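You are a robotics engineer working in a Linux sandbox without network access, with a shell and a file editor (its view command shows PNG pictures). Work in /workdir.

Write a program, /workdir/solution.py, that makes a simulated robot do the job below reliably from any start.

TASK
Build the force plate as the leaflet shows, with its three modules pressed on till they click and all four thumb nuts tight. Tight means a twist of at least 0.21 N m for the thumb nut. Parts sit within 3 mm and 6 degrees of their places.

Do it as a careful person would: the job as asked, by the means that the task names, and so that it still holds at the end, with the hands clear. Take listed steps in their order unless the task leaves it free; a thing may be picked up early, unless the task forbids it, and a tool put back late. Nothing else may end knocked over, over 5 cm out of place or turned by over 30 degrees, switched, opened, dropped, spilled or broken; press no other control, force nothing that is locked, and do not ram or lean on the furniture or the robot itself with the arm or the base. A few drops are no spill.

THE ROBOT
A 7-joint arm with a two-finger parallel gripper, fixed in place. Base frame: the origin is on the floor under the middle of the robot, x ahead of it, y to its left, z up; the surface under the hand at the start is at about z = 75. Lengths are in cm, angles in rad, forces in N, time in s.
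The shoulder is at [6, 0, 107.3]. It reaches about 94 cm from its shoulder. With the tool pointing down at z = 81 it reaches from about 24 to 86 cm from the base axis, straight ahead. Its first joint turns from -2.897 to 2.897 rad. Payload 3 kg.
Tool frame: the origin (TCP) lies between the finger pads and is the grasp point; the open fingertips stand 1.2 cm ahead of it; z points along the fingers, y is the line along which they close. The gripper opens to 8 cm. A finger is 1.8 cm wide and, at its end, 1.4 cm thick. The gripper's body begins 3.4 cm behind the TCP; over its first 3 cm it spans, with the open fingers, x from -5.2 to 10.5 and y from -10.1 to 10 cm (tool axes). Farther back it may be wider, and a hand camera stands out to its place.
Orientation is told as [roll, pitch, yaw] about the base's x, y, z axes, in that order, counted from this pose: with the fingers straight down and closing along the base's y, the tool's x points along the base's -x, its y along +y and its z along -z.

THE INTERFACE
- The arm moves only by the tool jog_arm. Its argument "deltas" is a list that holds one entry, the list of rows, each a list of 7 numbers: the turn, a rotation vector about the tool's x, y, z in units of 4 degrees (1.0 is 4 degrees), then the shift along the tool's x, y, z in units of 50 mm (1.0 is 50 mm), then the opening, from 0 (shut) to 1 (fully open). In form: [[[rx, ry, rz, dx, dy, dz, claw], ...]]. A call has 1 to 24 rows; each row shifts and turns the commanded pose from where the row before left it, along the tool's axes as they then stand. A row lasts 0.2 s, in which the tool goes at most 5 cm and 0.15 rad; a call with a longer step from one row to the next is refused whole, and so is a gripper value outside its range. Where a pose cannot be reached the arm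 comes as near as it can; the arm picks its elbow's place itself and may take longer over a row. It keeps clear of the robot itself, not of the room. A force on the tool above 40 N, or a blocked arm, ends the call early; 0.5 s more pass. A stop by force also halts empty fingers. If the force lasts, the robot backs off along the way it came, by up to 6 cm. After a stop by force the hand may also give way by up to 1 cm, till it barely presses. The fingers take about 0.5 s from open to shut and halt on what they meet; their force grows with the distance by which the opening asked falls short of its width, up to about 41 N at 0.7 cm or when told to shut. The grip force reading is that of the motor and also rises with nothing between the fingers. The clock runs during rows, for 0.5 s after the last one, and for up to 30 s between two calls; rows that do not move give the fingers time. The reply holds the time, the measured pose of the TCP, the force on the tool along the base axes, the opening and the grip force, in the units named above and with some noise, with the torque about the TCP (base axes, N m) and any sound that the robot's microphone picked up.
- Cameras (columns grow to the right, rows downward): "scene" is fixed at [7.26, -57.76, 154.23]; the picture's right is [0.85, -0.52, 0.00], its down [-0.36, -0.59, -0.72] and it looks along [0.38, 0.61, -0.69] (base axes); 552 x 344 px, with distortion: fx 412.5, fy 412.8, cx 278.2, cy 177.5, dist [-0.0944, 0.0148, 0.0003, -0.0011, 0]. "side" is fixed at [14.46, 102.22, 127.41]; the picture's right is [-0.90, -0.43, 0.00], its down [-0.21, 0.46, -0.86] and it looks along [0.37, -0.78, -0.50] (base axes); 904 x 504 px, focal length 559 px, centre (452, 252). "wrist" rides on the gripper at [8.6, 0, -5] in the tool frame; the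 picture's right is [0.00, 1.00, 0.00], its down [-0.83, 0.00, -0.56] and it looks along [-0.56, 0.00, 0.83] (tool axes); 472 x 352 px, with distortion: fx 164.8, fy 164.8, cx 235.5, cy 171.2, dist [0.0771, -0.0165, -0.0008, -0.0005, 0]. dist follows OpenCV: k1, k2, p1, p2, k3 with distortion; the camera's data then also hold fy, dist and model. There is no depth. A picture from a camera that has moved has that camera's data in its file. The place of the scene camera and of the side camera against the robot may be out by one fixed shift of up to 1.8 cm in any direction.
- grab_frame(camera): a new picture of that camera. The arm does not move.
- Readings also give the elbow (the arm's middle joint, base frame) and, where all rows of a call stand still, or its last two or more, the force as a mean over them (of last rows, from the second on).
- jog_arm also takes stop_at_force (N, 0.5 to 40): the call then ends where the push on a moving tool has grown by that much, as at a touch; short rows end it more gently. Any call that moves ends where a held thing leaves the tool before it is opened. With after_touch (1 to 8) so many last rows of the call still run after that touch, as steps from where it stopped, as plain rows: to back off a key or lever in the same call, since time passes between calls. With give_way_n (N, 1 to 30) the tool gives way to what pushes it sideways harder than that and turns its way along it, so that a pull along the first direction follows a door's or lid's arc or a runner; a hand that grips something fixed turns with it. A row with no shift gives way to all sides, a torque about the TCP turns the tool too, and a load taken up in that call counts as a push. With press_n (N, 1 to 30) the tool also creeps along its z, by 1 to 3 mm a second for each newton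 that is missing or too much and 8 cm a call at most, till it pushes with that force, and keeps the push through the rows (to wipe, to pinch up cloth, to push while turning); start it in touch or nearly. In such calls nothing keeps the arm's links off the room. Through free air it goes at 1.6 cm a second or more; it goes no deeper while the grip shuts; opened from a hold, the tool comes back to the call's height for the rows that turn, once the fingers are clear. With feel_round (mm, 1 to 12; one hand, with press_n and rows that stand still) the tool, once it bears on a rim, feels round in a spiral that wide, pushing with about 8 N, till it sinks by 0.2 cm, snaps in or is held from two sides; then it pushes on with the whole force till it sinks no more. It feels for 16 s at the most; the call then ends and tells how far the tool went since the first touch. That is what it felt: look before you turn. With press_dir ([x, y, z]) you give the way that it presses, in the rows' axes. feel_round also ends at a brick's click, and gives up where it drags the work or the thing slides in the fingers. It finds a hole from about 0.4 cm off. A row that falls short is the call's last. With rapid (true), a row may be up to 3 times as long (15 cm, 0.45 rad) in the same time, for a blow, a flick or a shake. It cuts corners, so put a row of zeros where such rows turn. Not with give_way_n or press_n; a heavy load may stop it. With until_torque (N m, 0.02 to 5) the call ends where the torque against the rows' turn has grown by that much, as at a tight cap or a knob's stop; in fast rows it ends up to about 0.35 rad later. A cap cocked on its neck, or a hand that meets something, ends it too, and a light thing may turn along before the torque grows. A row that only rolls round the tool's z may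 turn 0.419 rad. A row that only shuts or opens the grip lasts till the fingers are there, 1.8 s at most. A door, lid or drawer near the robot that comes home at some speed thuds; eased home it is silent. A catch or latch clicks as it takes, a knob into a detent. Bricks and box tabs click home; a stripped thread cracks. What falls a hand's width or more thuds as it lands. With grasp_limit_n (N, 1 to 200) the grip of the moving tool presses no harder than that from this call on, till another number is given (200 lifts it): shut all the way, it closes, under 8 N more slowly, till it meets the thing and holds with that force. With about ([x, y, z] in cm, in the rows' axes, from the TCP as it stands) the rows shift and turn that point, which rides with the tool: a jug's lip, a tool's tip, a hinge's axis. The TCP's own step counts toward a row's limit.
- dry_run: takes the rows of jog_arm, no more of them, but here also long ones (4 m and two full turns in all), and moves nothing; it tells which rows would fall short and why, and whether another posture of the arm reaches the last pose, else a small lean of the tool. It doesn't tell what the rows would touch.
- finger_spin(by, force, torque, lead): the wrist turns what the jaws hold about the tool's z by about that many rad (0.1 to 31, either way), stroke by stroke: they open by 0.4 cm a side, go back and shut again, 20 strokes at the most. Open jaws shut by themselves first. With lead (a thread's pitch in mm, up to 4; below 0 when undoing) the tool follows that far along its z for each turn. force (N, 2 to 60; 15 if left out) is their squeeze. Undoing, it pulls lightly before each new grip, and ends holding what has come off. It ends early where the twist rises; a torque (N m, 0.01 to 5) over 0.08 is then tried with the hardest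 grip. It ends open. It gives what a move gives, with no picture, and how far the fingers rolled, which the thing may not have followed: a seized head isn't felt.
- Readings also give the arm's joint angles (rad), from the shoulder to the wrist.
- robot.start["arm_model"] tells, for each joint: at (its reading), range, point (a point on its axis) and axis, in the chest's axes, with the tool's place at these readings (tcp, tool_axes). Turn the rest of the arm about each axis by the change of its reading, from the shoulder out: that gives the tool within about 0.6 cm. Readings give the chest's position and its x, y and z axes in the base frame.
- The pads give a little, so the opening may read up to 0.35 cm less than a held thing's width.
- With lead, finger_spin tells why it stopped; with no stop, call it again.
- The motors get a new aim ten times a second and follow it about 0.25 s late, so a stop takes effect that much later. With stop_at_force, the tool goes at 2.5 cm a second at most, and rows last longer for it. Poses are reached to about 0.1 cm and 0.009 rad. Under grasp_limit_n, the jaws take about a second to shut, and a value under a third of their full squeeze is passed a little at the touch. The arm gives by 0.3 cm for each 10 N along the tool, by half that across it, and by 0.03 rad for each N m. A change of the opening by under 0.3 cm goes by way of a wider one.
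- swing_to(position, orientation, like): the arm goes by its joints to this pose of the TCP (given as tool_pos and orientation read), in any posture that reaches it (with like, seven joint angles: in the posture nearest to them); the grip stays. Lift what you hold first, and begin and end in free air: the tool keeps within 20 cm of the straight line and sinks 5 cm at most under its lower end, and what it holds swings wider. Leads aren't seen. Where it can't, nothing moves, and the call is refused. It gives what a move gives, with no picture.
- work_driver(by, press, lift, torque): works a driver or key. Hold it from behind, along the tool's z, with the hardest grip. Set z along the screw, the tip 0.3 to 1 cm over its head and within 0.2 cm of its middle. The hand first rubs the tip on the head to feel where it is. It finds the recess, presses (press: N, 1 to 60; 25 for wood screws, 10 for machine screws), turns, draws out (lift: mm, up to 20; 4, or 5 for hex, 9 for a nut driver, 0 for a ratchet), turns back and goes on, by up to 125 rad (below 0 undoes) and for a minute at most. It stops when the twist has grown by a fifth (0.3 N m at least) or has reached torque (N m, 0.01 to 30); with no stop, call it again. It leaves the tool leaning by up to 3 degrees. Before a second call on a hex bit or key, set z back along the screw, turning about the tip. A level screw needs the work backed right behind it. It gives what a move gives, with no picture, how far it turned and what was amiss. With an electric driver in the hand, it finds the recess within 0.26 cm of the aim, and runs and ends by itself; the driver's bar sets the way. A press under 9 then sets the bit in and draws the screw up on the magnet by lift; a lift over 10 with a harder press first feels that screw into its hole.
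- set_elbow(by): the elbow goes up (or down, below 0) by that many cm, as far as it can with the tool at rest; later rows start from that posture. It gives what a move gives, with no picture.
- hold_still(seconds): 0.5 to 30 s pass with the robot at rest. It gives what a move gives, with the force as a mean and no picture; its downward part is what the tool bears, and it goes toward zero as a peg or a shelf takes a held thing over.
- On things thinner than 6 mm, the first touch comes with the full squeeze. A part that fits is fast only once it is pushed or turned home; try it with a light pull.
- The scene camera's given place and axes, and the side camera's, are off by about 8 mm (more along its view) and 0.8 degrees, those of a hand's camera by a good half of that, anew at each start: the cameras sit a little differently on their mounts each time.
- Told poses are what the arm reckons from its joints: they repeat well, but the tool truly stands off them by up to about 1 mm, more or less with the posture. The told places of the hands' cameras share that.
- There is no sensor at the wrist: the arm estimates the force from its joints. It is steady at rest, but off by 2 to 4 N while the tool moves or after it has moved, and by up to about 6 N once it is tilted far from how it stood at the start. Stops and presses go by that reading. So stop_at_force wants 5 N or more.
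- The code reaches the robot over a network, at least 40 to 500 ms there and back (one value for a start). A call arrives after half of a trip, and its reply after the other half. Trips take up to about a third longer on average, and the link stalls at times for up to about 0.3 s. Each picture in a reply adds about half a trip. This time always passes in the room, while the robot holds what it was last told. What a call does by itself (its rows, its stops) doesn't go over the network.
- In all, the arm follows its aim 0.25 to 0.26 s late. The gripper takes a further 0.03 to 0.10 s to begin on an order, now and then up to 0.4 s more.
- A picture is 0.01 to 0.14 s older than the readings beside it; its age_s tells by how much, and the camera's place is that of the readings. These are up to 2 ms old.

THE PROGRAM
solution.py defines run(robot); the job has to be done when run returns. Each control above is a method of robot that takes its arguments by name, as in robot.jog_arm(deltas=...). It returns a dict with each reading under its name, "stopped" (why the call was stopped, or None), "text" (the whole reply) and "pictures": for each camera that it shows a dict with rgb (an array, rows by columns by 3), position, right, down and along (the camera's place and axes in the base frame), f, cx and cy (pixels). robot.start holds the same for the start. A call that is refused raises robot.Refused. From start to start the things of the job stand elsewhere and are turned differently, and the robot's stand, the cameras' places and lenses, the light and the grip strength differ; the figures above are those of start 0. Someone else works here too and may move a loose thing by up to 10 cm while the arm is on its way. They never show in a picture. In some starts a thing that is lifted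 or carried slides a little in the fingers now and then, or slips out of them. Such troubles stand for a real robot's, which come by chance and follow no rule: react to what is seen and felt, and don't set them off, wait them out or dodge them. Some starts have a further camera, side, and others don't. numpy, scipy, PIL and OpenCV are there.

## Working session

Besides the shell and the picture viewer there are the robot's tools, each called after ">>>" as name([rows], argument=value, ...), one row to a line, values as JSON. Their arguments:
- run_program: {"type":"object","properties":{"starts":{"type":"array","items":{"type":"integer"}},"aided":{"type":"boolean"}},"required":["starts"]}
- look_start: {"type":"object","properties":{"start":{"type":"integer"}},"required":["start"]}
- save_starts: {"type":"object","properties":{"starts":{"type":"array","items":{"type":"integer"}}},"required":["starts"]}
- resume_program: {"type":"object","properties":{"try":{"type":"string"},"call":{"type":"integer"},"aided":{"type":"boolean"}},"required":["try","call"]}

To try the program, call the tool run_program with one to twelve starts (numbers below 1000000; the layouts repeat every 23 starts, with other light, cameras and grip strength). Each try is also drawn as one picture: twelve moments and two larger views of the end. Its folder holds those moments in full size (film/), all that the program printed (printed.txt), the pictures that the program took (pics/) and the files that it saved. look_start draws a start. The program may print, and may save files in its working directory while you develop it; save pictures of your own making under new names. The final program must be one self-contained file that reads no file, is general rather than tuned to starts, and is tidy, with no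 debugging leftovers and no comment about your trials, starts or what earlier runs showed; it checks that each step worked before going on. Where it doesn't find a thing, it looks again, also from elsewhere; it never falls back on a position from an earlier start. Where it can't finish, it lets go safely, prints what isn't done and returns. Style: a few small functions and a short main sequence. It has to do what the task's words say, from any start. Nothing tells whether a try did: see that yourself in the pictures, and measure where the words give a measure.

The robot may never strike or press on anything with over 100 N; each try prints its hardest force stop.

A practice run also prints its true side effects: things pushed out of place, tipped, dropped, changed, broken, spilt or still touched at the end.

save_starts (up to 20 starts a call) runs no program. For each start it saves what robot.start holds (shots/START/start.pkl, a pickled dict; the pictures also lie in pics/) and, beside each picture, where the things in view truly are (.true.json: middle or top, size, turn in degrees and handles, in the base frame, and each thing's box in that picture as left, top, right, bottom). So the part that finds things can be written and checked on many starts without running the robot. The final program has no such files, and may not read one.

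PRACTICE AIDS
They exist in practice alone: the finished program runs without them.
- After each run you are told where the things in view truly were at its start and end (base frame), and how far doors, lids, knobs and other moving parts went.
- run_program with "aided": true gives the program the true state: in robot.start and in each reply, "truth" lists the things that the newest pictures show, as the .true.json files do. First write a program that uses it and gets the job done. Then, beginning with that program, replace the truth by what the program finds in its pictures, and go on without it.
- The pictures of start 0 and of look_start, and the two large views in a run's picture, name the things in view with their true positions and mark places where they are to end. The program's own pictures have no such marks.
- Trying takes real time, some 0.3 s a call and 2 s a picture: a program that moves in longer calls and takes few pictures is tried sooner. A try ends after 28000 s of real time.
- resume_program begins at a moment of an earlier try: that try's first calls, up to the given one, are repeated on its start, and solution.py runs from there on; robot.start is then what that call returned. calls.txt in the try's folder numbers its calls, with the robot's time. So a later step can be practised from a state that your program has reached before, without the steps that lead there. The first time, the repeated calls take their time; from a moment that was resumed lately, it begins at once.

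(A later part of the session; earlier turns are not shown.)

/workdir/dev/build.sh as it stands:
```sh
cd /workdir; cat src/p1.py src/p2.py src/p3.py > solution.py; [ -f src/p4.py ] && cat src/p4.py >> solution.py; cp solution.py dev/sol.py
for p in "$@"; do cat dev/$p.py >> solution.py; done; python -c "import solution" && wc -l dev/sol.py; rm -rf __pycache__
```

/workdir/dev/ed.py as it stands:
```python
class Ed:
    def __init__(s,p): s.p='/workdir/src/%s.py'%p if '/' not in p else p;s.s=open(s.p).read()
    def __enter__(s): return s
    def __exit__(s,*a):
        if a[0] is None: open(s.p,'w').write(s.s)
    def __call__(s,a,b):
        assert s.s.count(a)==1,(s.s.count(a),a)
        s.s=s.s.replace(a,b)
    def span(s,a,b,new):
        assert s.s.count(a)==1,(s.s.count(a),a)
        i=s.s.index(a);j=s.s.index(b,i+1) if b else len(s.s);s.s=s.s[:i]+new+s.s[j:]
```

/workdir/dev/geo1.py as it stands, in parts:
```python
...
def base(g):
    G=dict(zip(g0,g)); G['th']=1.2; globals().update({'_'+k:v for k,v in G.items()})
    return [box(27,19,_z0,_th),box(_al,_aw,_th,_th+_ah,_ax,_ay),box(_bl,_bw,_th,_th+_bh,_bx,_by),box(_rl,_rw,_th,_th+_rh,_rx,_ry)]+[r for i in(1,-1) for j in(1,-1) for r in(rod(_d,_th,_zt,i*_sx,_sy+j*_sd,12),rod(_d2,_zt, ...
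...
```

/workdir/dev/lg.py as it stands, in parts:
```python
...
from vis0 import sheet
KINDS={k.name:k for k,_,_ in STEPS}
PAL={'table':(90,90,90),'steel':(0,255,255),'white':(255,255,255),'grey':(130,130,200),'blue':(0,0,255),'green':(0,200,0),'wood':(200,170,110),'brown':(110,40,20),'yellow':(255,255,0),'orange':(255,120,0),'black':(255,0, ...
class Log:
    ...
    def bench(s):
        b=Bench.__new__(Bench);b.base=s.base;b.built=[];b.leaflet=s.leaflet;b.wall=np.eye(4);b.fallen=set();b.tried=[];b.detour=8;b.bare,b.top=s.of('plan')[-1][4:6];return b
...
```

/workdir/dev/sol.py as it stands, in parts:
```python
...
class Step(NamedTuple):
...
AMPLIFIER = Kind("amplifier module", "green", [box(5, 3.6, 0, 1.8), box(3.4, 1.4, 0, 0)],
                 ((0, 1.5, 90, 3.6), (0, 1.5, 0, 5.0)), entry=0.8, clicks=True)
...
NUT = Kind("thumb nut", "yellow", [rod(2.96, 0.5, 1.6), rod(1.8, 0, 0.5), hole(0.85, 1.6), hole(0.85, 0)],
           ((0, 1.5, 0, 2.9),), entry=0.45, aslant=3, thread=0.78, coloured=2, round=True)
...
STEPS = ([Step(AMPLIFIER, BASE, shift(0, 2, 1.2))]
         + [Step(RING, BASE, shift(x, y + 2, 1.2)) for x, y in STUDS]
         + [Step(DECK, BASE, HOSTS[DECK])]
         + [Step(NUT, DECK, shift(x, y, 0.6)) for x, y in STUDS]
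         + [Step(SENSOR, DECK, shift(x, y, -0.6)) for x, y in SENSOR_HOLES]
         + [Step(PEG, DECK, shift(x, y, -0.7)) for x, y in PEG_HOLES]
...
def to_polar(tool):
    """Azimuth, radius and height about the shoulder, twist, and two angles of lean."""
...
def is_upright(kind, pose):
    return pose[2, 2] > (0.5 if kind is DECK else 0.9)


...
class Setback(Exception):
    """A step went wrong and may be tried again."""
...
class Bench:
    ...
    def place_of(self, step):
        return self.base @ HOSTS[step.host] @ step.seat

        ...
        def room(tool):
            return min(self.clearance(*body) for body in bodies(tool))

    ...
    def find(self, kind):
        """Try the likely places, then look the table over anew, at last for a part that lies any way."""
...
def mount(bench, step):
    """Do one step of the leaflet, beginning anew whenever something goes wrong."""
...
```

View /tmp/a.png

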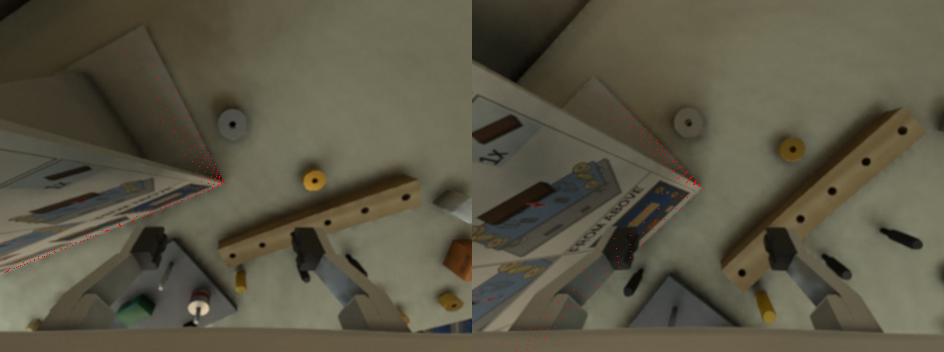

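```bash
cd /workdir/dev; cat probe4.py; echo ----; cat stress.py; ls *.py | tr '\n' ' '; grep -n "NamedTuple\|in STEPS\|STEPS\[" ../src/*.py; grep -n "^MOUNT 12" ../runs/046_start*/out.txt ../runs/042_start*/out.txt | cut -c1-120
```

```text
def run(robot):
    b = Bench(robot); a = b.arm
    def show(t):
        r = a.reading; az = to_polar(a.tool)[0]; e = apply(turn(z=-az), np.array(r['elbow']) - SHOULDER)
        print(t, r['time_s'], np.round(r['joint angles'], 2).tolist(), 'elbow', e.round(0).tolist(), r['tool_pos'], r['stopped'] or '')
    def dry(t, poses):
        poses = [a.aim] + poses
        print('  dry', t, str(robot.dry_run(deltas=a.rows([step_between(p, q) for p, q in zip(poses, poses[1:])])).get('would fall short', 'ok'))[:90])
    def elbow(by=30):
        try: a.reading = robot.set_elbow(by=by); a.aim = a.tool; show(' elbow'); print('   ', {k: v for k, v in a.reading.items() if 'elbow' in k})
        except robot.Refused as e: print('refused', e)
    b.travel(from_polar(30, 42, 102)); home = a.reading
    for pos, ori, q in (([37.66, 24.06, 83.2], [0.003, -0.602, -0.039], [2.17, -1.3, -1.73, 2.82, -2.21, 1.48, 1.99]),
                        ([37.66, 24.06, 83.2], [0.003, -0.64, -0.039], [2.17, -1.3, -1.73, 2.82, -2.21, 1.48, 1.99]),
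                        ([36.5, 23.5, 83.2], [0.003, -0.64, -0.039], [2.17, -1.3, -1.73, 2.82, -2.21, 1.48, 1.99])):
        try:
            a.take_posture({'tool_pos': pos, 'orientation': ori, 'joint angles': q}); show('stuck')
        except robot.Refused as e:
            print('refused', e); continue
        b.home = (from_polar(30, 42, 102), home); b.base = shift(45.1, 19.7, 75) @ turn(z=-92); b.built = STEPS[:19]
        for k in range(4):
            try:
                if k: put_back(b); show('put back')
                b.straighten(); show('straightened')
                if abs(a.reading['joint angles'][2]) < .9: break
            except Setback as e: print(e); show('setback')
        a.take_posture(home)
_unfold = Bench.unfold
def unfold(s):
    r = _unfold(s); print('unfold', r, s.arm.reading['tool_pos']); return r
Bench.unfold = unfold
----

_rng = []; _dropped = set(); _stressed = set(); _put_in = put_in
def put_in(bench, step):
    if not _rng: _rng.append(np.random.default_rng(int(abs(bench.base[0, 3] * 1e4 + bench.table_tone[0] * 1e4))))
    rng, arm, n = _rng[0], bench.arm, len(bench.built)
    count = sum(s.kind is step.kind for s in STEPS)
    if n not in _dropped and rng.random() < {1: .4, 2: .4, 4: .28}[count]:
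        _dropped.add(n)
        _follow = arm.follow; _stressed.add(n)
        def cut(poses, *a, **k):
            del arm.follow
            stop = int(len(poses) * rng.random() ** .6) + 1
            _follow(poses[:max(stop - 1, 1)], *a, **k); log('STRESS DROP', step.kind.name, stop, len(poses))
            arm.opening = min(arm.gap + 1.2, 8); arm.load = None
            _follow(poses[stop - 1:stop + 1], *a, **k); raise Setback('it was let go')
        arm.follow = cut
    _dropped.add(n)
    return _put_in(bench, step)

_approach = approach; _balk = {}
def approach(bench, kind, *a):
    n = len(bench.built)
    if n in _stressed and n not in _balk: _balk[n] = 2 * (_rng[0].random() < .2)
    if _balk.get(n):
        _balk[n] -= 1; raise Cramped('STRESS BALK')
    return _approach(bench, kind, *a)
col1.py col2.py crop.py ed.py elbow.py findonly.py geo1.py geo2.py ik.py leaf1.py lg.py lib0.py lib1.py mkset.py mont.py names.py nutpics.py ortho.py probe.py probe2.py probe3.py probe4.py short.py show.py skip.py smoke.py sol.py solution_047.py stress.py t0.py t1.py t10.py t11.py t12.py t13.py t14.py t15.py t16.py t17.py t18.py t19.py t2.py t20.py t21.py t22.py t23.py t24.py t25.py t26.py t27.py t28.py t29.py t3.py t30.py t31.py t32.py t33.py t34.py t35.py t36.py t37.py t38.py t39.py t4.py t40.py t41.py t42.py t43.py t44.py t45.py t46.py t47.py t48.py t49.py t5.py t50.py t51.py t52.py t53.py t54.py t55.py t56.py t57.py t58.py t59.py t6.py t60.py t61.py t62.py t63.py t64.py t65.py t65b.py t66.py t67.py t68.py t69.py t7.py t70.py t71.py t72.py t73.py t74.py t75.py t76.py t77.py t8.py t9.py trace.py util.py vis0.py x.py ../src/p1.py:11:from typing import NamedTuple
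../src/p1.py:190:class Step(NamedTuple):
../src/p4.py:307:        for step in STEPS:
../src/p4.py:312:        print(f"Stopped: {trouble}. Not done:", ", ".join(step.kind.name for step in STEPS[len(bench.built):]))
../runs/046_start135/out.txt:873:MOUNT 12 fence peg t 1038.7 real 1653 call 654
../runs/046_start136/out.txt:851:MOUNT 12 fence peg t 1144.2 real 1836 call 633
../runs/046_start138/out.txt:767:MOUNT 12 fence peg t 977.1 real 1639 call 574
../runs/046_start139/out.txt:776:MOUNT 12 fence peg t 966.6 real 1649 call 583
../runs/046_start140/out.txt:1094:MOUNT 12 fence peg t 1471.5 real 2292 call 829
../runs/046_start142/out.txt:1089:MOUNT 12 fence peg t 1517.0 real 2164 call 827
../runs/046_start143/out.txt:877:MOUNT 12 fence peg t 1097.2 real 1803 call 662
../runs/046_start144/out.txt:821:MOUNT 12 fence peg t 1003.6 real 1673 call 610
../runs/046_start145/out.txt:779:MOUNT 12 fence peg t 902.9 real 1543 call 577
../runs/046_start147/out.txt:783:MOUNT 12 fence peg t 1039.4 real 1691 call 589
../runs/042_start111/out.txt:854:MOUNT 12 fence peg t 1079.2 real 1681 call 641
../runs/042_start120/out.txt:822:MOUNT 12 fence peg t 907.0 real 1465 call 612
../runs/042_start123/out.txt:824:MOUNT 12 fence peg t 1054.2 real 1610 call 630
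../runs/042_start124/out.txt:843:MOUNT 12 fence peg t 940.8 real 1486 call 640
../runs/042_start127/out.txt:925:MOUNT 12 fence peg t 1049.4 real 1628 call 703
../runs/042_start130/out.txt:814:MOUNT 12 fence peg t 940.4 real 1513 call 612
../runs/042_start131/out.txt:970:MOUNT 12 fence peg t 1186.4 real 1853 call 740
../runs/042_start132/out.txt:905:MOUNT 12 fence peg t 1087.5 real 1653 call 675
../runs/042_start133/out.txt:837:MOUNT 12 fence peg t 1017.4 real 1592 call 644
../runs/042_start134/out.txt:887:MOUNT 12 fence peg t 993.0 real 1596 call 673
../runs/042_start146/out.txt:860:MOUNT 12 fence peg t 972.3 real 1531 call 661
../runs/042_start154/out.txt:820:MOUNT 12 fence peg t 977.9 real 1535 call 618
```

```bash
cd /workdir/dev; cat > /tmp/e.py <<'E'
from ed import Ed
with Ed('p1') as e:
    e("from typing import NamedTuple\n","")
    e("class Step(NamedTuple):","@dataclass(eq=False)\nclass Step:")
with Ed('p3') as e:
    e('''    def assembly(self):
''','''    def to_do(self):
        return [step for step in STEPS if step not in self.built]

    def assembly(self):
''')
with Ed('p4') as e:
    e('''        raise Setback("it has not clicked")
''','''        raise Setback("it has not clicked")
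    bench.built.append(step)
''')
    e('''"""Check that a part has been put in, and click or screw it home."""''',
      '''"""Check that a part has been put in, click or screw it home, and note the step as done."""''')
    e('''def fetch(bench''','''def nearest_step(bench, kind):
    """The step for the free seat of this kind nearest to the robot, where a leaning hand has most room."""
    steps = [step for step in bench.to_do() if step.kind is kind]
    return min(steps, key=lambda step: to_polar(bench.place_of(step))[1])


def fetch(bench''')
    e('''"""Do one step of the leaflet, beginning''','''"""Do this step of the leaflet or a like one, beginning''')
    e('''            view, pose = bench.find(kind)
''','''            view, pose = bench.find(kind)
            if kind.slender and not is_upright(kind, pose):
                step = nearest_step(bench, kind)
''')
    e('''        for step in STEPS:
            mount(bench, step)
            bench.built.append(step)
''','''        while steps := bench.to_do():
            mount(bench, steps[0])
''')
    e("for step in STEPS[len(bench.built):]))","for step in bench.to_do()))")
E
PYTHONPATH=. python /tmp/e.py; sed -i 's/KINDS={k.name:k for k,_,_ in STEPS}/KINDS={s.kind.name:s.kind for s in STEPS}/' lg.py
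cat > droppeg.py <<'E'

STEPS[:] = [s for s in STEPS[:16] if s.kind not in (NUT, AMPLIFIER)]
_rng = []; _dropped = set(); _put_in = put_in
def put_in(bench, step):
    if not _rng: _rng.append(np.random.default_rng(int(abs(bench.base[0, 3] * 1e4 + bench.table_tone[0] * 1e4))))
    rng, arm, n = _rng[0], bench.arm, len(bench.built)
    if n not in _dropped and n in (5, 7, 9):
        _follow = arm.follow
        def cut(poses, *a, **k):
            del arm.follow
            stop = int(len(poses) * rng.random()) + 1
            _follow(poses[:max(stop - 1, 1)], *a, **k); log('STRESS DROP', step.kind.name, stop, len(poses))
            arm.opening = min(arm.gap + 1.2, 8); arm.load = None
            _follow(poses[stop - 1:stop + 1], *a, **k); raise Setback('it was let go')
        arm.follow = cut
    _dropped.add(n)
    return _put_in(bench, step)
E
cd ..; bash dev/build.sh trace droppeg; awk 'length>120' dev/sol.py; grep -n "step\[\|\*step\b" dev/sol.py
```

```text
1684 dev/sol.py
38:    return shift(*step[:3]) @ turn(*step[3:])
584:            view.camera = view.told @ nudge(step[:6])
585:        return base @ shift(*step[6:8]) @ turn(z=step[8])
849:        return [[[float(value) for value in (*step[3:] / 4, *step[:3] / 5, self.opening / 8)] for step in steps]]
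```

>>> run_program(starts=[143,120,150,118,159,152,145,139])

```text
start 143: the program ran to its end; ended at 923 s after 521 calls; force stops 0; side effects: none; picture: runs/048_start143/film.png
truly, at the start (base frame, cm): force plate base middle [50.2, 49.7, 77.6], turned -45.0 degrees; load ring middle [40.3, 29.6, 76.1], turned -24.0 degrees; load ring middle [91.4, 13.1, 76.1], turned 141.0 degrees; load ring middle [74.6, 18.5, 76.1], turned 88.0 degrees; load ring middle [71.3, 4.9, 76.1], turned -141.0 degrees; deck plate middle [13.0, 76.5, 76.6], turned 103.0 degrees; fence peg middle [73.2, 49.3, 76.8], turned 159.0 degrees; fence peg middle [69.6, 55.2, 76.8], turned 82.0 degrees; fence peg middle [64.9, 21.3, 76.8], turned 23.0 degrees; fence peg middle [63.2, 10.6, 76.8], turned 48.0 degrees; vibration sensor middle [65.6, 53.7, 77.1], turned 13.0 degrees; vibration sensor middle [53.5, 18.7, 77.1], turned 170.0 degrees; backing board middle [28.7, 59.9, 75.6], turned 50.0 degrees; pine test piece middle [54.2, 66.6, 77.2], turned -46.0 degrees; amplifier module middle [39.2, 38.8, 75.9], turned 176.0 degrees; battery module middle [73.3, 10.8, 76.5], turned 117.0 degrees
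truly, at the end (base frame, cm): force plate base middle [50.2, 49.7, 77.6], turned -45.0 degrees; load ring middle [56.0, 40.7, 77.3], turned 20.0 degrees; load ring middle [47.2, 61.4, 77.3], turned 141.0 degrees; load ring middle [41.3, 55.5, 77.3], turned 134.0 degrees; load ring middle [62.0, 46.7, 77.3], turned -97.0 degrees; deck plate middle [51.5, 51.1, 80.0], turned -45.0 degrees; fence peg middle [56.2, 50.7, 79.5], turned 97.0 degrees; fence peg middle [51.1, 55.8, 79.5], turned 90.0 degrees; fence peg middle [51.9, 46.4, 79.5], turned 73.0 degrees; fence peg middle [46.8, 51.5, 79.5], turned -40.0 degrees; vibration sensor middle [58.9, 43.6, 79.9], turned -178.0 degrees; vibration sensor middle [44.1, 58.5, 79.9], turned -150.0 degrees; backing board middle [28.7, 59.9, 75.6], turned 50.0 degrees; pine test piece middle [54.2, 66.6, 77.2], turned -46.0 degrees; amplifier module middle [39.2, 38.8, 75.9], turned 176.0 degrees; battery module middle [73.3, 10.8, 76.5], turned 117.0 degrees
vibration sensor: it slipped out of the fingers; trying again
vibration sensor: it was let go; trying again
fence peg: it was let go; trying again
solution.py:1714: UserWarning: Gimbal lock detected. Setting third angle to zero since it is not possible to uniquely determine all angles.
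  try: f(*a, **k)
fence peg: it was let go; trying again
The force plate is built.

start 120: the program ran to its end; ended at 528 s after 362 calls; force stops 0; side effects: none; picture: runs/048_start120/film.png
truly, at the start (base frame, cm): force plate base middle [50.2, 49.6, 77.6], turned -45.0 degrees; load ring middle [40.3, 29.5, 76.1], turned -24.0 degrees; load ring middle [91.4, 13.1, 76.1], turned 141.0 degrees; load ring middle [74.6, 18.5, 76.1], turned 88.0 degrees; load ring middle [71.3, 4.9, 76.1], turned -141.0 degrees; deck plate middle [13.1, 76.5, 76.6], turned 103.0 degrees; fence peg middle [73.2, 49.3, 76.8], turned 159.0 degrees; fence peg middle [69.6, 55.2, 76.8], turned 82.0 degrees; fence peg middle [64.9, 21.2, 76.8], turned 23.0 degrees; fence peg middle [63.3, 10.6, 76.8], turned 48.0 degrees; vibration sensor middle [65.6, 53.7, 77.1], turned 13.0 degrees; vibration sensor middle [53.5, 18.6, 77.1], turned 170.0 degrees; backing board middle [28.7, 59.9, 75.6], turned 50.0 degrees; pine test piece middle [54.2, 66.6, 77.2], turned -46.0 degrees; amplifier module middle [39.2, 38.8, 75.9], turned 176.0 degrees; battery module middle [73.3, 10.8, 76.5], turned 117.0 degrees
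truly, at the end (base frame, cm): force plate base middle [50.2, 49.6, 77.6], turned -45.0 degrees; load ring middle [47.1, 61.5, 77.3], turned 6.0 degrees; load ring middle [56.0, 40.7, 77.3], turned -23.0 degrees; load ring middle [41.3, 55.5, 77.3], turned 133.0 degrees; load ring middle [62.1, 46.6, 77.3], turned -97.0 degrees; deck plate middle [51.6, 51.1, 80.0], turned -45.0 degrees; fence peg middle [46.9, 51.5, 79.5], turned 151.0 degrees; fence peg middle [56.3, 50.7, 79.5], turned 20.0 degrees; fence peg middle [51.2, 55.8, 79.5], turned 82.0 degrees; fence peg middle [52.0, 46.4, 79.5], turned 108.0 degrees; vibration sensor middle [44.1, 58.5, 79.9], turned 124.0 degrees; vibration sensor middle [59.1, 43.8, 79.9], turned -158.0 degrees; backing board middle [28.7, 59.9, 75.6], turned 50.0 degrees; pine test piece middle [54.2, 66.6, 77.2], turned -46.0 degrees; amplifier module middle [39.2, 38.8, 75.9], turned 176.0 degrees; battery module middle [73.3, 10.8, 76.5], turned 117.0 degrees
vibration sensor: it was let go; trying again
fence peg: it was let go; trying again
fence peg: it was let go; trying again
The force plate is built.

start 150: the program ran to its end; ended at 595 s after 385 calls; force stops 0; side effects: none; picture: runs/048_start150/film.png
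truly, at the start (base frame, cm): force plate base middle [63.5, 31.7, 77.6], turned -112.0 degrees; load ring middle [80.0, -9.1, 76.1], turned -172.0 degrees; load ring middle [55.3, -6.3, 76.1], turned 177.0 degrees; load ring middle [45.9, 23.5, 76.1], turned 67.0 degrees; load ring middle [83.1, -14.7, 76.1], turned 7.0 degrees; deck plate middle [64.9, 67.5, 78.2], turned -126.0 degrees; fence peg middle [61.9, 4.9, 76.8], turned 25.0 degrees; fence peg middle [55.0, 8.0, 76.8], turned 62.0 degrees; fence peg middle [59.2, -11.7, 76.8], turned -79.0 degrees; fence peg middle [73.0, -20.2, 76.8], turned 149.0 degrees; vibration sensor middle [58.1, -1.1, 77.1], turned -171.0 degrees; vibration sensor middle [55.1, 12.1, 77.1], turned 162.0 degrees; backing board middle [46.9, 70.8, 75.6], turned -122.0 degrees; pine test piece middle [44.7, 57.2, 77.2], turned 153.0 degrees; amplifier module middle [62.4, -5.7, 75.9], turned -175.0 degrees; battery module middle [63.0, -24.2, 76.5], turned -83.0 degrees
truly, at the end (base frame, cm): force plate base middle [63.5, 31.7, 77.6], turned -112.0 degrees; load ring middle [65.4, 19.7, 77.3], turned -148.0 degrees; load ring middle [73.1, 39.1, 77.3], turned 125.0 degrees; load ring middle [65.3, 42.2, 77.3], turned 105.0 degrees; load ring middle [57.6, 22.8, 77.3], turned 90.0 degrees; deck plate middle [65.3, 31.0, 80.0], turned -112.0 degrees; fence peg middle [69.4, 33.1, 79.5], turned 40.0 degrees; fence peg middle [63.7, 35.4, 79.5], turned 83.0 degrees; fence peg middle [66.8, 26.5, 79.5], turned -44.0 degrees; fence peg middle [61.2, 28.8, 79.5], turned -172.0 degrees; vibration sensor middle [69.1, 40.8, 79.9], turned -88.0 degrees; vibration sensor middle [61.4, 21.3, 79.9], turned 167.0 degrees; backing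 board middle [46.9, 70.8, 75.6], turned -122.0 degrees; pine test piece middle [44.7, 57.2, 77.2], turned 153.0 degrees; amplifier module middle [62.4, -5.7, 75.9], turned -175.0 degrees; battery module middle [63.0, -24.2, 76.5], turned -83.0 degrees
vibration sensor: it was let go; trying again
fence peg: it was let go; trying again
fence peg: it was let go; trying again
The force plate is built.

start 118: the program ran to its end; ended at 914 s after 543 calls; force stops 0; side effects: none; picture: runs/048_start118/film.png
truly, at the start (base frame, cm): force plate base middle [48.6, 43.7, 77.6], turned -38.0 degrees; load ring middle [40.9, 25.3, 76.1], turned 77.0 degrees; load ring middle [46.4, 19.8, 76.1], turned -138.0 degrees; load ring middle [85.8, 34.8, 76.1], turned -107.0 degrees; load ring middle [72.3, 7.4, 76.1], turned 154.0 degrees; deck plate middle [23.9, 71.9, 78.0], turned -111.0 degrees; fence peg middle [67.5, 22.2, 76.8], turned -131.0 degrees; fence peg middle [31.8, 27.2, 76.8], turned 57.0 degrees; fence peg middle [65.0, 47.1, 76.8], turned 143.0 degrees; fence peg middle [71.3, 15.1, 76.8], turned 155.0 degrees; vibration sensor middle [56.8, 4.7, 77.1], turned -136.0 degrees; vibration sensor middle [62.7, 30.9, 77.1], turned 97.0 degrees; backing board middle [21.8, 52.5, 75.6], turned 143.0 degrees; pine test piece middle [9.9, 48.7, 77.2], turned -30.0 degrees; amplifier module middle [61.4, 23.8, 75.9], turned -72.0 degrees; battery module middle [78.1, 0.3, 76.5], turned 25.0 degrees
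truly, at the end (base frame, cm): force plate base middle [48.6, 43.7, 77.6], turned -38.0 degrees; load ring middle [38.9, 48.3, 77.3], turned 99.0 degrees; load ring middle [55.6, 35.5, 77.3], turned -131.0 degrees; load ring middle [60.7, 42.2, 77.3], turned -173.0 degrees; load ring middle [44.0, 55.0, 77.3], turned -155.0 degrees; deck plate middle [49.9, 45.3, 80.0], turned 142.0 degrees; fence peg middle [54.7, 45.5, 79.5], turned -83.0 degrees; fence peg middle [49.0, 49.9, 79.5], turned 84.0 degrees; fence peg middle [45.2, 45.1, 79.5], turned 2.0 degrees; fence peg middle [50.9, 40.7, 79.5], turned 57.0 degrees; vibration sensor middle [41.6, 51.7, 79.9], turned 134.0 degrees; vibration sensor middle [58.2, 39.0, 79.9], turned 155.0 degrees; backing board middle [21.8, 52.5, 75.6], turned 143.0 degrees; pine test piece middle [9.9, 48.7, 77.2], turned -30.0 degrees; amplifier module middle [61.4, 23.8, 75.9], turned -72.0 degrees; battery module middle [78.1, 0.3, 76.5], turned 25.0 degrees
vibration sensor: it was let go; trying again
vibration sensor: it slipped out of the fingers; trying again
fence peg: it was let go; trying again
fence peg: it was let go; trying again
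solution.py:1714: UserWarning: Gimbal lock detected. Setting third angle to zero since it is not possible to uniquely determine all angles.
  try: f(*a, **k)
The force plate is built.

start 159: the program ran to its end; ended at 1447 s after 1006 calls; force stops 0; side effects: none; picture: runs/048_start159/film.png
truly, at the start (base frame, cm): force plate base middle [34.5, 52.9, 77.6], turned -51.0 degrees; load ring middle [33.4, 29.8, 76.1], turned 82.0 degrees; load ring middle [39.7, 17.2, 76.1], turned -177.0 degrees; load ring middle [55.5, 34.0, 76.1], turned 3.0 degrees; load ring middle [55.9, 14.6, 76.1], turned -63.0 degrees; deck plate middle [11.9, 73.7, 77.5], turned 31.0 degrees; fence peg middle [61.1, 45.3, 76.8], turned -36.0 degrees; fence peg middle [77.2, 35.6, 76.8], turned 152.0 degrees; fence peg middle [81.2, 31.8, 76.8], turned 24.0 degrees; fence peg middle [47.3, 40.5, 76.8], turned 144.0 degrees; vibration sensor middle [60.6, 8.4, 77.1], turned -103.0 degrees; vibration sensor middle [50.3, 9.4, 77.1], turned 94.0 degrees; backing board middle [10.6, 64.2, 75.6], turned 165.0 degrees; pine test piece middle [25.5, 36.6, 77.2], turned 101.0 degrees; amplifier module middle [62.3, 25.2, 75.9], turned -33.0 degrees; battery module middle [47.4, 23.5, 76.5], turned 120.0 degrees
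truly, at the end (base frame, cm): force plate base middle [34.5, 52.9, 77.6], turned -51.0 degrees; load ring middle [39.3, 43.3, 77.3], turned 76.0 degrees; load ring middle [45.9, 48.6, 77.3], turned -153.0 degrees; load ring middle [26.2, 59.6, 77.3], turned 42.0 degrees; load ring middle [32.7, 65.0, 77.3], turned -9.0 degrees; deck plate middle [36.2, 54.1, 80.0], turned -51.0 degrees; fence peg middle [36.3, 58.8, 79.5], turned 23.0 degrees; fence peg middle [31.5, 55.0, 79.5], turned -17.0 degrees; fence peg middle [31.3, 45.4, 77.7], turned 132.0 degrees; fence peg middle [36.1, 49.4, 79.5], turned 104.0 degrees; vibration sensor middle [29.6, 62.2, 79.9], turned -86.0 degrees; vibration sensor middle [42.8, 45.9, 79.9], turned 133.0 degrees; backing board middle [10.6, 64.2, 75.6], turned 165.0 degrees; pine test piece middle [25.5, 36.6, 77.2], turned 101.0 degrees; amplifier module middle [62.3, 25.2, 75.9], turned -33.0 degrees; battery module middle [47.4, 23.5, 76.5], turned 120.0 degrees
vibration sensor: it was let go; trying again
fence peg: it was let go; trying again
solution.py:1714: UserWarning: Gimbal lock detected. Setting third angle to zero since it is not possible to uniquely determine all angles.
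  try: f(*a, **k)
fence peg: it slipped out of the fingers; trying again
fence peg: it was let go; trying again
fence peg: something is in the way of the fingers; trying again
fence peg: it slipped out of the fingers; trying again
Stopped: no fence peg was found. Not done: fence peg

start 152: the program ran to its end; ended at 808 s after 507 calls; force stops 0; side effects: none; picture: runs/048_start152/film.png
truly, at the start (base frame, cm): force plate base middle [39.8, 53.6, 77.6], turned 137.0 degrees; load ring middle [74.4, 37.2, 76.1], turned -26.0 degrees; load ring middle [84.4, 17.7, 76.1], turned 55.0 degrees; load ring middle [57.4, 19.6, 76.1], turned 168.0 degrees; load ring middle [36.2, 26.1, 76.1], turned 66.0 degrees; deck plate middle [5.3, 83.8, 76.6], turned -146.0 degrees; fence peg middle [32.5, 40.5, 76.8], turned 120.0 degrees; fence peg middle [29.3, 28.8, 76.8], turned 90.0 degrees; fence peg middle [57.8, 47.8, 76.8], turned 84.0 degrees; fence peg middle [49.3, 23.7, 76.8], turned -59.0 degrees; vibration sensor middle [60.3, 25.0, 77.1], turned -73.0 degrees; vibration sensor middle [50.6, 31.0, 77.1], turned -85.0 degrees; backing board middle [22.5, 43.0, 75.6], turned -64.0 degrees; pine test piece middle [5.3, 61.4, 77.2], turned -12.0 degrees; amplifier module middle [56.3, 34.0, 75.9], turned -43.0 degrees; battery module middle [70.9, 17.4, 76.5], turned 73.0 degrees
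truly, at the end (base frame, cm): force plate base middle [39.8, 53.6, 77.6], turned 137.0 degrees; load ring middle [48.9, 48.0, 77.3], turned 40.0 degrees; load ring middle [27.9, 56.3, 77.3], turned 150.0 degrees; load ring middle [33.7, 62.4, 77.3], turned -145.0 degrees; load ring middle [43.1, 41.8, 77.3], turned 92.0 degrees; deck plate middle [38.5, 52.2, 80.0], turned 137.0 degrees; fence peg middle [38.0, 56.9, 79.5], turned 134.0 degrees; fence peg middle [43.2, 51.9, 79.5], turned 33.0 degrees; fence peg middle [39.0, 47.6, 79.5], turned -148.0 degrees; fence peg middle [33.7, 52.4, 79.5], turned -28.0 degrees; vibration sensor middle [46.1, 45.0, 79.9], turned 39.0 degrees; vibration sensor middle [30.8, 59.5, 79.9], turned -64.0 degrees; backing board middle [22.5, 43.0, 75.6], turned -64.0 degrees; pine test piece middle [5.3, 61.4, 77.2], turned -12.0 degrees; amplifier module middle [56.3, 34.0, 75.9], turned -43.0 degrees; battery module middle [70.9, 17.4, 76.5], turned 73.0 degrees
load ring: it is not seen where it was; trying again
vibration sensor: it was let go; trying again
fence peg: it was let go; trying again
solution.py:1714: UserWarning: Gimbal lock detected. Setting third angle to zero since it is not possible to uniquely determine all angles.
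  try: f(*a, **k)
fence peg: it was let go; trying again
The force plate is built.

start 145: the program ran to its end; ended at 965 s after 586 calls; force stops 0; side effects: none; picture: runs/048_start145/film.png
truly, at the start (base frame, cm): force plate base middle [35.4, 49.5, 77.6], turned -45.0 degrees; load ring middle [56.9, 30.1, 76.1], turned -108.0 degrees; load ring middle [30.8, 31.6, 76.1], turned -6.0 degrees; load ring middle [45.4, 20.3, 76.1], turned -167.0 degrees; load ring middle [70.7, 15.6, 76.1], turned -9.0 degrees; deck plate middle [20.4, 82.6, 77.4], turned -148.0 degrees; fence peg middle [39.1, 63.4, 76.8], turned 137.0 degrees; fence peg middle [48.1, 10.7, 76.8], turned -160.0 degrees; fence peg middle [59.3, 47.9, 75.7], turned -53.0 degrees; fence peg middle [51.1, 25.9, 76.8], turned -115.0 degrees; vibration sensor middle [68.7, 40.2, 77.1], turned 31.0 degrees; vibration sensor middle [53.0, 53.8, 77.1], turned -151.0 degrees; backing board middle [-2.0, 70.0, 75.6], turned 103.0 degrees; pine test piece middle [11.5, 61.6, 77.2], turned -86.0 degrees; amplifier module middle [24.3, 37.3, 75.9], turned -141.0 degrees; battery module middle [65.4, 23.2, 76.5], turned 0.0 degrees
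truly, at the end (base frame, cm): force plate base middle [35.4, 49.5, 77.6], turned -45.0 degrees; load ring middle [41.3, 40.5, 77.3], turned -94.0 degrees; load ring middle [26.4, 55.4, 77.3], turned 23.0 degrees; load ring middle [47.2, 46.5, 77.3], turned -177.0 degrees; load ring middle [32.3, 61.4, 77.3], turned 34.0 degrees; deck plate middle [36.8, 51.0, 80.0], turned 135.0 degrees; fence peg middle [41.5, 50.7, 79.5], turned -147.0 degrees; fence peg middle [32.1, 51.3, 79.5], turned -120.0 degrees; fence peg middle [37.2, 46.3, 79.5], turned -75.0 degrees; fence peg middle [36.4, 55.7, 79.5], turned -72.0 degrees; vibration sensor middle [44.2, 43.6, 79.9], turned 91.0 degrees; vibration sensor middle [29.4, 58.4, 79.9], turned -66.0 degrees; backing board middle [-2.0, 70.0, 75.6], turned 103.0 degrees; pine test piece middle [11.5, 61.6, 77.2], turned -86.0 degrees; amplifier module middle [25.3, 36.8, 75.9], turned -157.0 degrees; battery module middle [65.4, 23.2, 76.5], turned 0.0 degrees
vibration sensor: it was let go; trying again
fence peg: it was let go; trying again
solution.py:1714: UserWarning: Gimbal lock detected. Setting third angle to zero since it is not possible to uniquely determine all angles.
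  try: f(*a, **k)
fence peg: the fingers did not get a good hold; trying again
fence peg: it would not go in; trying again
fence peg: the fingers did not get a good hold; trying again
fence peg: it was let go; trying again
The force plate is built.

start 139: the program ran to its end; ended at 1160 s after 679 calls; force stops 0; side effects: none; picture: runs/048_start139/film.png
truly, at the start (base frame, cm): force plate base middle [42.1, 46.2, 77.6], turned -46.0 degrees; load ring middle [64.8, 3.3, 76.1], turned 105.0 degrees; load ring middle [60.2, 12.4, 76.1], turned -44.0 degrees; load ring middle [45.6, 14.3, 76.1], turned 130.0 degrees; load ring middle [65.1, 21.7, 76.1], turned -12.0 degrees; deck plate middle [19.2, 74.4, 78.2], turned -175.0 degrees; fence peg middle [57.9, 50.9, 76.8], turned -136.0 degrees; fence peg middle [83.8, 27.6, 76.8], turned 111.0 degrees; fence peg middle [76.3, 36.7, 76.8], turned -76.0 degrees; fence peg middle [88.5, 16.7, 76.8], turned -151.0 degrees; vibration sensor middle [68.0, 9.2, 77.1], turned -141.0 degrees; vibration sensor middle [61.5, 40.7, 77.1], turned 16.0 degrees; backing board middle [10.8, 53.4, 75.6], turned 162.0 degrees; pine test piece middle [28.5, 37.6, 77.2], turned 149.0 degrees; amplifier module middle [56.6, 23.6, 75.9], turned -176.0 degrees; battery module middle [42.0, 20.4, 76.5], turned -72.0 degrees
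truly, at the end (base frame, cm): force plate base middle [42.1, 46.2, 77.6], turned -46.0 degrees; load ring middle [53.9, 43.0, 77.3], turned 148.0 degrees; load ring middle [47.9, 37.1, 77.3], turned -16.0 degrees; load ring middle [39.2, 58.0, 77.3], turned 129.0 degrees; load ring middle [33.2, 52.1, 77.3], turned 44.0 degrees; deck plate middle [43.6, 47.6, 80.0], turned 134.0 degrees; fence peg middle [43.2, 52.3, 79.5], turned -77.0 degrees; fence peg middle [38.9, 48.1, 79.5], turned 150.0 degrees; fence peg middle [43.9, 42.9, 79.5], turned -178.0 degrees; fence peg middle [48.2, 47.2, 79.5], turned 173.0 degrees; vibration sensor middle [36.3, 55.1, 79.9], turned -128.0 degrees; vibration sensor middle [50.9, 40.1, 79.9], turned 0.0 degrees; backing board middle [10.8, 53.4, 75.6], turned 162.0 degrees; pine test piece middle [28.5, 37.6, 77.2], turned 149.0 degrees; amplifier module middle [56.6, 23.6, 75.9], turned -176.0 degrees; battery module middle [42.0, 20.4, 76.5], turned -72.0 degrees
vibration sensor: it was let go; trying again
fence peg: it was let go; trying again
fence peg: it was let go; trying again
solution.py:1714: UserWarning: Gimbal lock detected. Setting third angle to zero since it is not possible to uniquely determine all angles.
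  try: f(*a, **k)
fence peg: something is in the way of the fingers; trying again
fence peg: it is not seen in its place; trying again
fence peg: it would not go in; trying again
The force plate is built.
```

```bash
cd /workdir; for s in 139 145 159; do echo == $s; sed -n '/^MOUNT 7/,$p' runs/048_start$s/out.txt | grep -E "^(MOUNT|PRINT|FOUND fence peg \[|PLAN|PROUD|WORKED|STRESS|SET_DOWN|SHOVE|PRESS|SCAN)" | cut -c1-130; done
```

```text
== 139
MOUNT 7 fence peg t 393.2 real 480 call 251
FOUND fence peg [76.36, 36.6, 75.0] [0.0, 0.0, -2.7]
PLAN fence peg 122 cost 1.5 [27.5, 79.3, 77.9, 59.8, 8.6, -5.0] open 3.0 
STRESS DROP fence peg 12 13
PRINT fence peg: it was let go; trying again
PROUD fence peg inf [0.26, 0.26]
FOUND fence peg [57.93, 50.75, 74.97] [-0.0, 0.0, 89.8]
PLAN fence peg 59 cost 0.0 [44.3, 72.6, 77.9, 15.5, -0.0, 0.0] open 3.0 
WORKED fence peg -0.11 [-0.16, 0.03, 0.11, 0.93, -0.26, 0.23]
PROUD fence peg -0.11 [0.74, 0.66]
MOUNT 8 fence peg t 493.6 real 620 call 308
FOUND fence peg [88.5, 16.5, 75.0] [0.0, 0.0, -24.5]
PLAN fence peg 107 cost 2.8 [11.3, 84.1, 77.9, 159.2, -10.6, -28.0] open 3.0 
WORKED fence peg 0.01 [0.02, 0.01, -0.0, -0.22, -0.04, -0.03]
PROUD fence peg -0.27 [0.77, 0.8]
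MOUNT 9 fence peg t 524.1 real 648 call 326
FOUND fence peg [83.81, 27.48, 74.92] [0.0, 0.0, -166.5]
PLAN fence peg 105 cost 1.7 [19.5, 82.5, 77.8, -5.9, -2.1, -19.9] open 3.0 
STRESS DROP fence peg 10 17
PRINT fence peg: it was let go; trying again
FOUND fence peg [59.14, 44.03, 75.77] [33.9, 90.0, 0.0]
PLAN fence peg 161 cost 8.3 [38.2, 69.5, 76.4, 17.8, -0.0, -0.0] open 4.4 STAGE
PRINT fence peg: something is in the way of the fingers; trying again
FOUND fence peg [59.13, 44.02, 75.76] [33.6, 90.0, 0.0]
PLAN fence peg 180 cost 4.5 [37.4, 69.9, 76.3, 109.0, -0.0, 0.0] open 3.0 STAGE
SET_DOWN 9  t 682.0 real 818 call 408
FOUND fence peg [59.25, 3.92, 75.75] [-119.9, 90.0, 0.0]
PLAN fence peg 1658 cost 13.9 [8.1, 54.5, 76.8, 113.7, -44.6, -22.8] open 8.0 
WORKED fence peg 0.86 [-0.9, -0.01, -0.37, -0.32, -1.37, -0.07]
WORKED fence peg 0.58 [-0.31, 0.01, -0.49, 0.25, -0.67, 0.43]
PROUD fence peg inf [0.26, 0.26]
PRINT fence peg: it is not seen in its place; trying again
FOUND fence peg [43.09, 43.06, 79.72] [-155.0, 90.0, 0.0]
PLAN fence peg 942 cost 12.6 [52.1, 56.1, 80.8, 106.6, -46.4, -19.9] open 3.3 
WORKED fence peg 0.03 [-0.07, 0.01, 0.02, -0.21, 0.15, 0.07]
PROUD fence peg 0.08 [0.7, 0.68]
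MOUNT 10 fence peg t 853.1 real 1065 call 502
SCAN 0.0
FOUND fence peg [40.83, 37.19, 76.93] [54.2, 90.0, 0.0]
PLAN fence peg 147 cost 13.3 [43.6, 50.5, 77.9, -99.7, 48.8, -11.3] open 2.3 
WORKED fence peg 1.14 [-0.83, 0.06, -0.85, 0.03, 0.03, 0.17]
WORKED fence peg 1.00 [-0.62, 0.15, -0.8, 0.72, -0.08, 0.37]
WORKED fence peg 0.96 [-0.5, 0.18, -0.91, -0.25, -0.36, -0.16]
PRINT fence peg: it would not go in; trying again
SET_DOWN 10  t 1071.2 real 1463 call 630
FOUND fence peg [57.85, 4.5, 75.71] [90.1, 90.0, 0.0]
PLAN fence peg 394 cost 6.3 [1.8, 51.9, 76.6, -91.8, 50.0, -1.6] open 3.0 
WORKED fence peg 0.03 [-0.01, -0.06, -0.03, 0.0, -0.1, 0.0]
PROUD fence peg 0.11 [0.61, 0.57]
PRINT The force plate is built.
== 145
MOUNT 7 fence peg t 345.8 real 444 call 242
FOUND fence peg [61.25, 49.79, 75.68] [-166.0, 90.0, 56.5]
PLAN fence peg 43 cost 8.2 [42.0, 71.5, 76.5, 0.5, 0.1, -10.0] open 3.0 STAGE
PLAN fence peg 51 cost 6.0 [42.0, 71.9, 76.5, -3.8, -0.7, -10.0] open 3.0 STAGE
SET_DOWN 7  t 386.5 real 503 call 254
FOUND fence peg [10.71, 47.77, 75.69] [179.8, 90.0, -149.0]
PLAN fence peg 1368 cost 17.4 [81.7, 49.8, 76.6, -94.5, 49.8, -3.9] open 5.2 
STRESS DROP fence peg 11 14
PRINT fence peg: it was let go; trying again
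PROUD fence peg inf [0.13, 0.13]
FOUND fence peg [25.9, 39.86, 75.76] [-131.7, 90.0, 0.0]
PLAN fence peg 369 cost 13.7 [68.3, 43.4, 76.6, 63.5, -44.7, 22.3] open 8.0 
PRINT fence peg: the fingers did not get a good hold; trying again
FOUND fence peg [25.98, 41.12, 75.7] [142.8, 90.0, 0.0]
PLAN fence peg 296 cost 13.9 [66.3, 42.5, 76.4, 60.9, -0.0, -0.0] open 8.0 STAGE
SET_DOWN 7  t 548.4 real 698 call 338
FOUND fence peg [15.33, 48.93, 75.73] [-172.7, 90.0, 0.0]
PLAN fence peg 1135 cost 16.9 [81.7, 47.9, 76.6, 113.0, -46.0, -19.6] open 8.0 
WORKED fence peg 1.04 [-0.9, -0.03, -0.6, 0.49, -0.46, -0.17]
WORKED fence peg 0.82 [-0.68, -0.16, -0.54, -0.29, 0.09, -0.08]
WORKED fence peg 0.84 [-0.72, 0.25, -0.49, 0.05, 0.35, -0.87]
PRINT fence peg: it would not go in; trying again
SET_DOWN 7  t 663.6 real 988 call 392
FOUND fence peg [57.08, 7.87, 75.73] [-91.8, 90.0, 0.0]
PLAN fence peg 485 cost 16.9 [11.9, 52.1, 76.6, 35.9, -29.3, 40.5] open 5.2 
PRINT fence peg: the fingers did not get a good hold; trying again
FOUND fence peg [52.81, 8.38, 75.74] [-26.0, 90.0, 0.0]
PLAN fence peg 172 cost 5.4 [11.0, 50.3, 76.6, 15.0, -12.9, 48.3] open 3.0 
WORKED fence peg 0.03 [-0.0, -0.03, -0.03, -0.04, -0.08, 0.01]
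PROUD fence peg -0.11 [0.66, 0.5]
MOUNT 8 fence peg t 774.7 real 1097 call 458
FOUND fence peg [50.99, 25.97, 74.98] [0.0, 0.0, -12.8]
PLAN fence peg 360 cost 0.0 [30.0, 51.9, 77.9, 47.2, 0.0, 0.0] open 3.0 
WORKED fence peg 0.03 [-0.07, -0.01, -0.03, -0.12, -0.02, 0.28]
PROUD fence peg -0.11 [0.74, 0.38]
MOUNT 9 fence peg t 823.2 real 1151 call 490
FOUND fence peg [38.92, 63.4, 74.98] [0.0, 0.0, 46.2]
PLAN fence peg 71 cost 0.0 [62.6, 71.4, 77.9, -1.3, 0.0, 0.0] open 3.0 
STRESS DROP fence peg 2 8
PRINT fence peg: it was let go; trying again
FOUND fence peg [38.86, 63.31, 74.99] [0.0, 0.0, -149.8]
PLAN fence peg 55 cost 0.8 [62.6, 71.3, 77.9, -32.4, -0.0, -0.0] open 3.0 
WORKED fence peg -0.01 [-0.0, -0.01, 0.01, 0.15, -0.03, -0.13]
PROUD fence peg -0.05 [0.68, 0.5]
MOUNT 10 fence peg t 915.4 real 1236 call 553
FOUND fence peg [47.95, 10.7, 75.03] [0.0, 0.0, 140.7]
PLAN fence peg 333 cost 0.0 [14.3, 43.3, 77.9, 51.4, -0.0, -0.0] open 3.0 
WORKED fence peg -0.01 [-0.01, 0.03, 0.01, -0.2, 0.03, 0.18]
PROUD fence peg -0.17 [0.65, 0.55]
PRINT The force plate is built.
== 159
MOUNT 7 fence peg t 380.5 real 458 call 249
FOUND fence peg [47.32, 40.52, 75.0] [-0.0, 0.0, -1.1]
PLAN fence peg 189 cost 0.0 [44.4, 57.9, 77.9, 44.5, -0.0, 0.0] open 3.0 
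STRESS DROP fence peg 3 8
PRINT fence peg: it was let go; trying again
FOUND fence peg [46.34, 43.65, 75.72] [46.5, 90.0, 0.0]
PLAN fence peg 592 cost 0.0 [44.5, 59.3, 76.3, 89.1, -0.0, -0.0] open 3.0 STAGE
SET_DOWN 7  t 451.7 real 546 call 288
FOUND fence peg [46.49, 31.55, 75.75] [-150.0, 90.0, 0.0]
PLAN fence peg 1558 cost 18.5 [41.0, 50.3, 77.0, 114.7, -42.0, -29.0] open 3.4 
WORKED fence peg 0.08 [-0.17, -0.16, 0.04, -0.59, -0.58, -0.27]
PROUD fence peg 0.16 [0.88, 0.62]
MOUNT 8 fence peg t 532.4 real 665 call 330
FOUND fence peg [81.26, 31.78, 74.93] [0.0, 0.0, -155.3]
PLAN fence peg 134 cost 1.8 [22.9, 81.7, 77.8, 151.8, -9.5, -17.6] open 3.0 
PRINT fence peg: it slipped out of the fingers; trying again
FOUND fence peg [61.12, 45.32, 74.99] [0.0, 0.0, -100.2]
PLAN fence peg 73 cost 0.0 [39.4, 71.4, 77.9, 10.4, 0.0, -0.0] open 3.0 
WORKED fence peg 0.03 [0.11, 0.03, -0.03, -0.13, 0.02, 0.16]
PROUD fence peg -0.19 [0.82, 0.49]
MOUNT 9 fence peg t 635.9 real 756 call 396
FOUND fence peg [53.99, 57.87, 75.73] [22.3, 90.0, 0.0]
PLAN fence peg 52 cost 12.5 [49.0, 75.7, 76.6, 198.7, 12.8, -37.9] open 5.2 STAGE
SET_DOWN 9  t 685.3 real 810 call 422
FOUND fence peg [46.78, 32.03, 75.76] [-151.3, 90.0, 0.0]
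PLAN fence peg 1574 cost 24.4 [41.2, 48.9, 76.8, 90.0, -50.0, -2.9] open 8.0 
STRESS DROP fence peg 12 17
PRINT fence peg: it was let go; trying again
FOUND fence peg [38.75, 45.75, 79.69] [-109.5, 90.0, 0.0]
PLAN fence peg 47 cost 15.3 [56.8, 58.0, 80.6, 74.8, -48.2, 13.2] open 3.3 
PRINT fence peg: something is in the way of the fingers; trying again
FOUND fence peg [38.72, 45.75, 79.73] [-107.8, 90.0, 0.0]
PLAN fence peg 136 cost 23.2 [56.7, 58.0, 80.6, 95.1, -49.8, -4.4] open 5.2 
PRINT fence peg: it slipped out of the fingers; trying again
FOUND fence peg [77.2, 35.65, 74.96] [0.0, 0.0, 178.6]
PLAN fence peg 250 cost 0.8 [26.6, 79.6, 77.9, 2.0, 0.3, -10.0] open 3.0 
WORKED fence peg 0.04 [0.02, -0.02, -0.04, 0.18, 0.12, -0.23]
PROUD fence peg 0.13 [0.76, 0.65]
MOUNT 10 fence peg t 934.9 real 1100 call 582
SCAN 0.0
SCAN 0.5
SCAN 0.25
PRINT Stopped: no fence peg was found. Not done: fence peg
```

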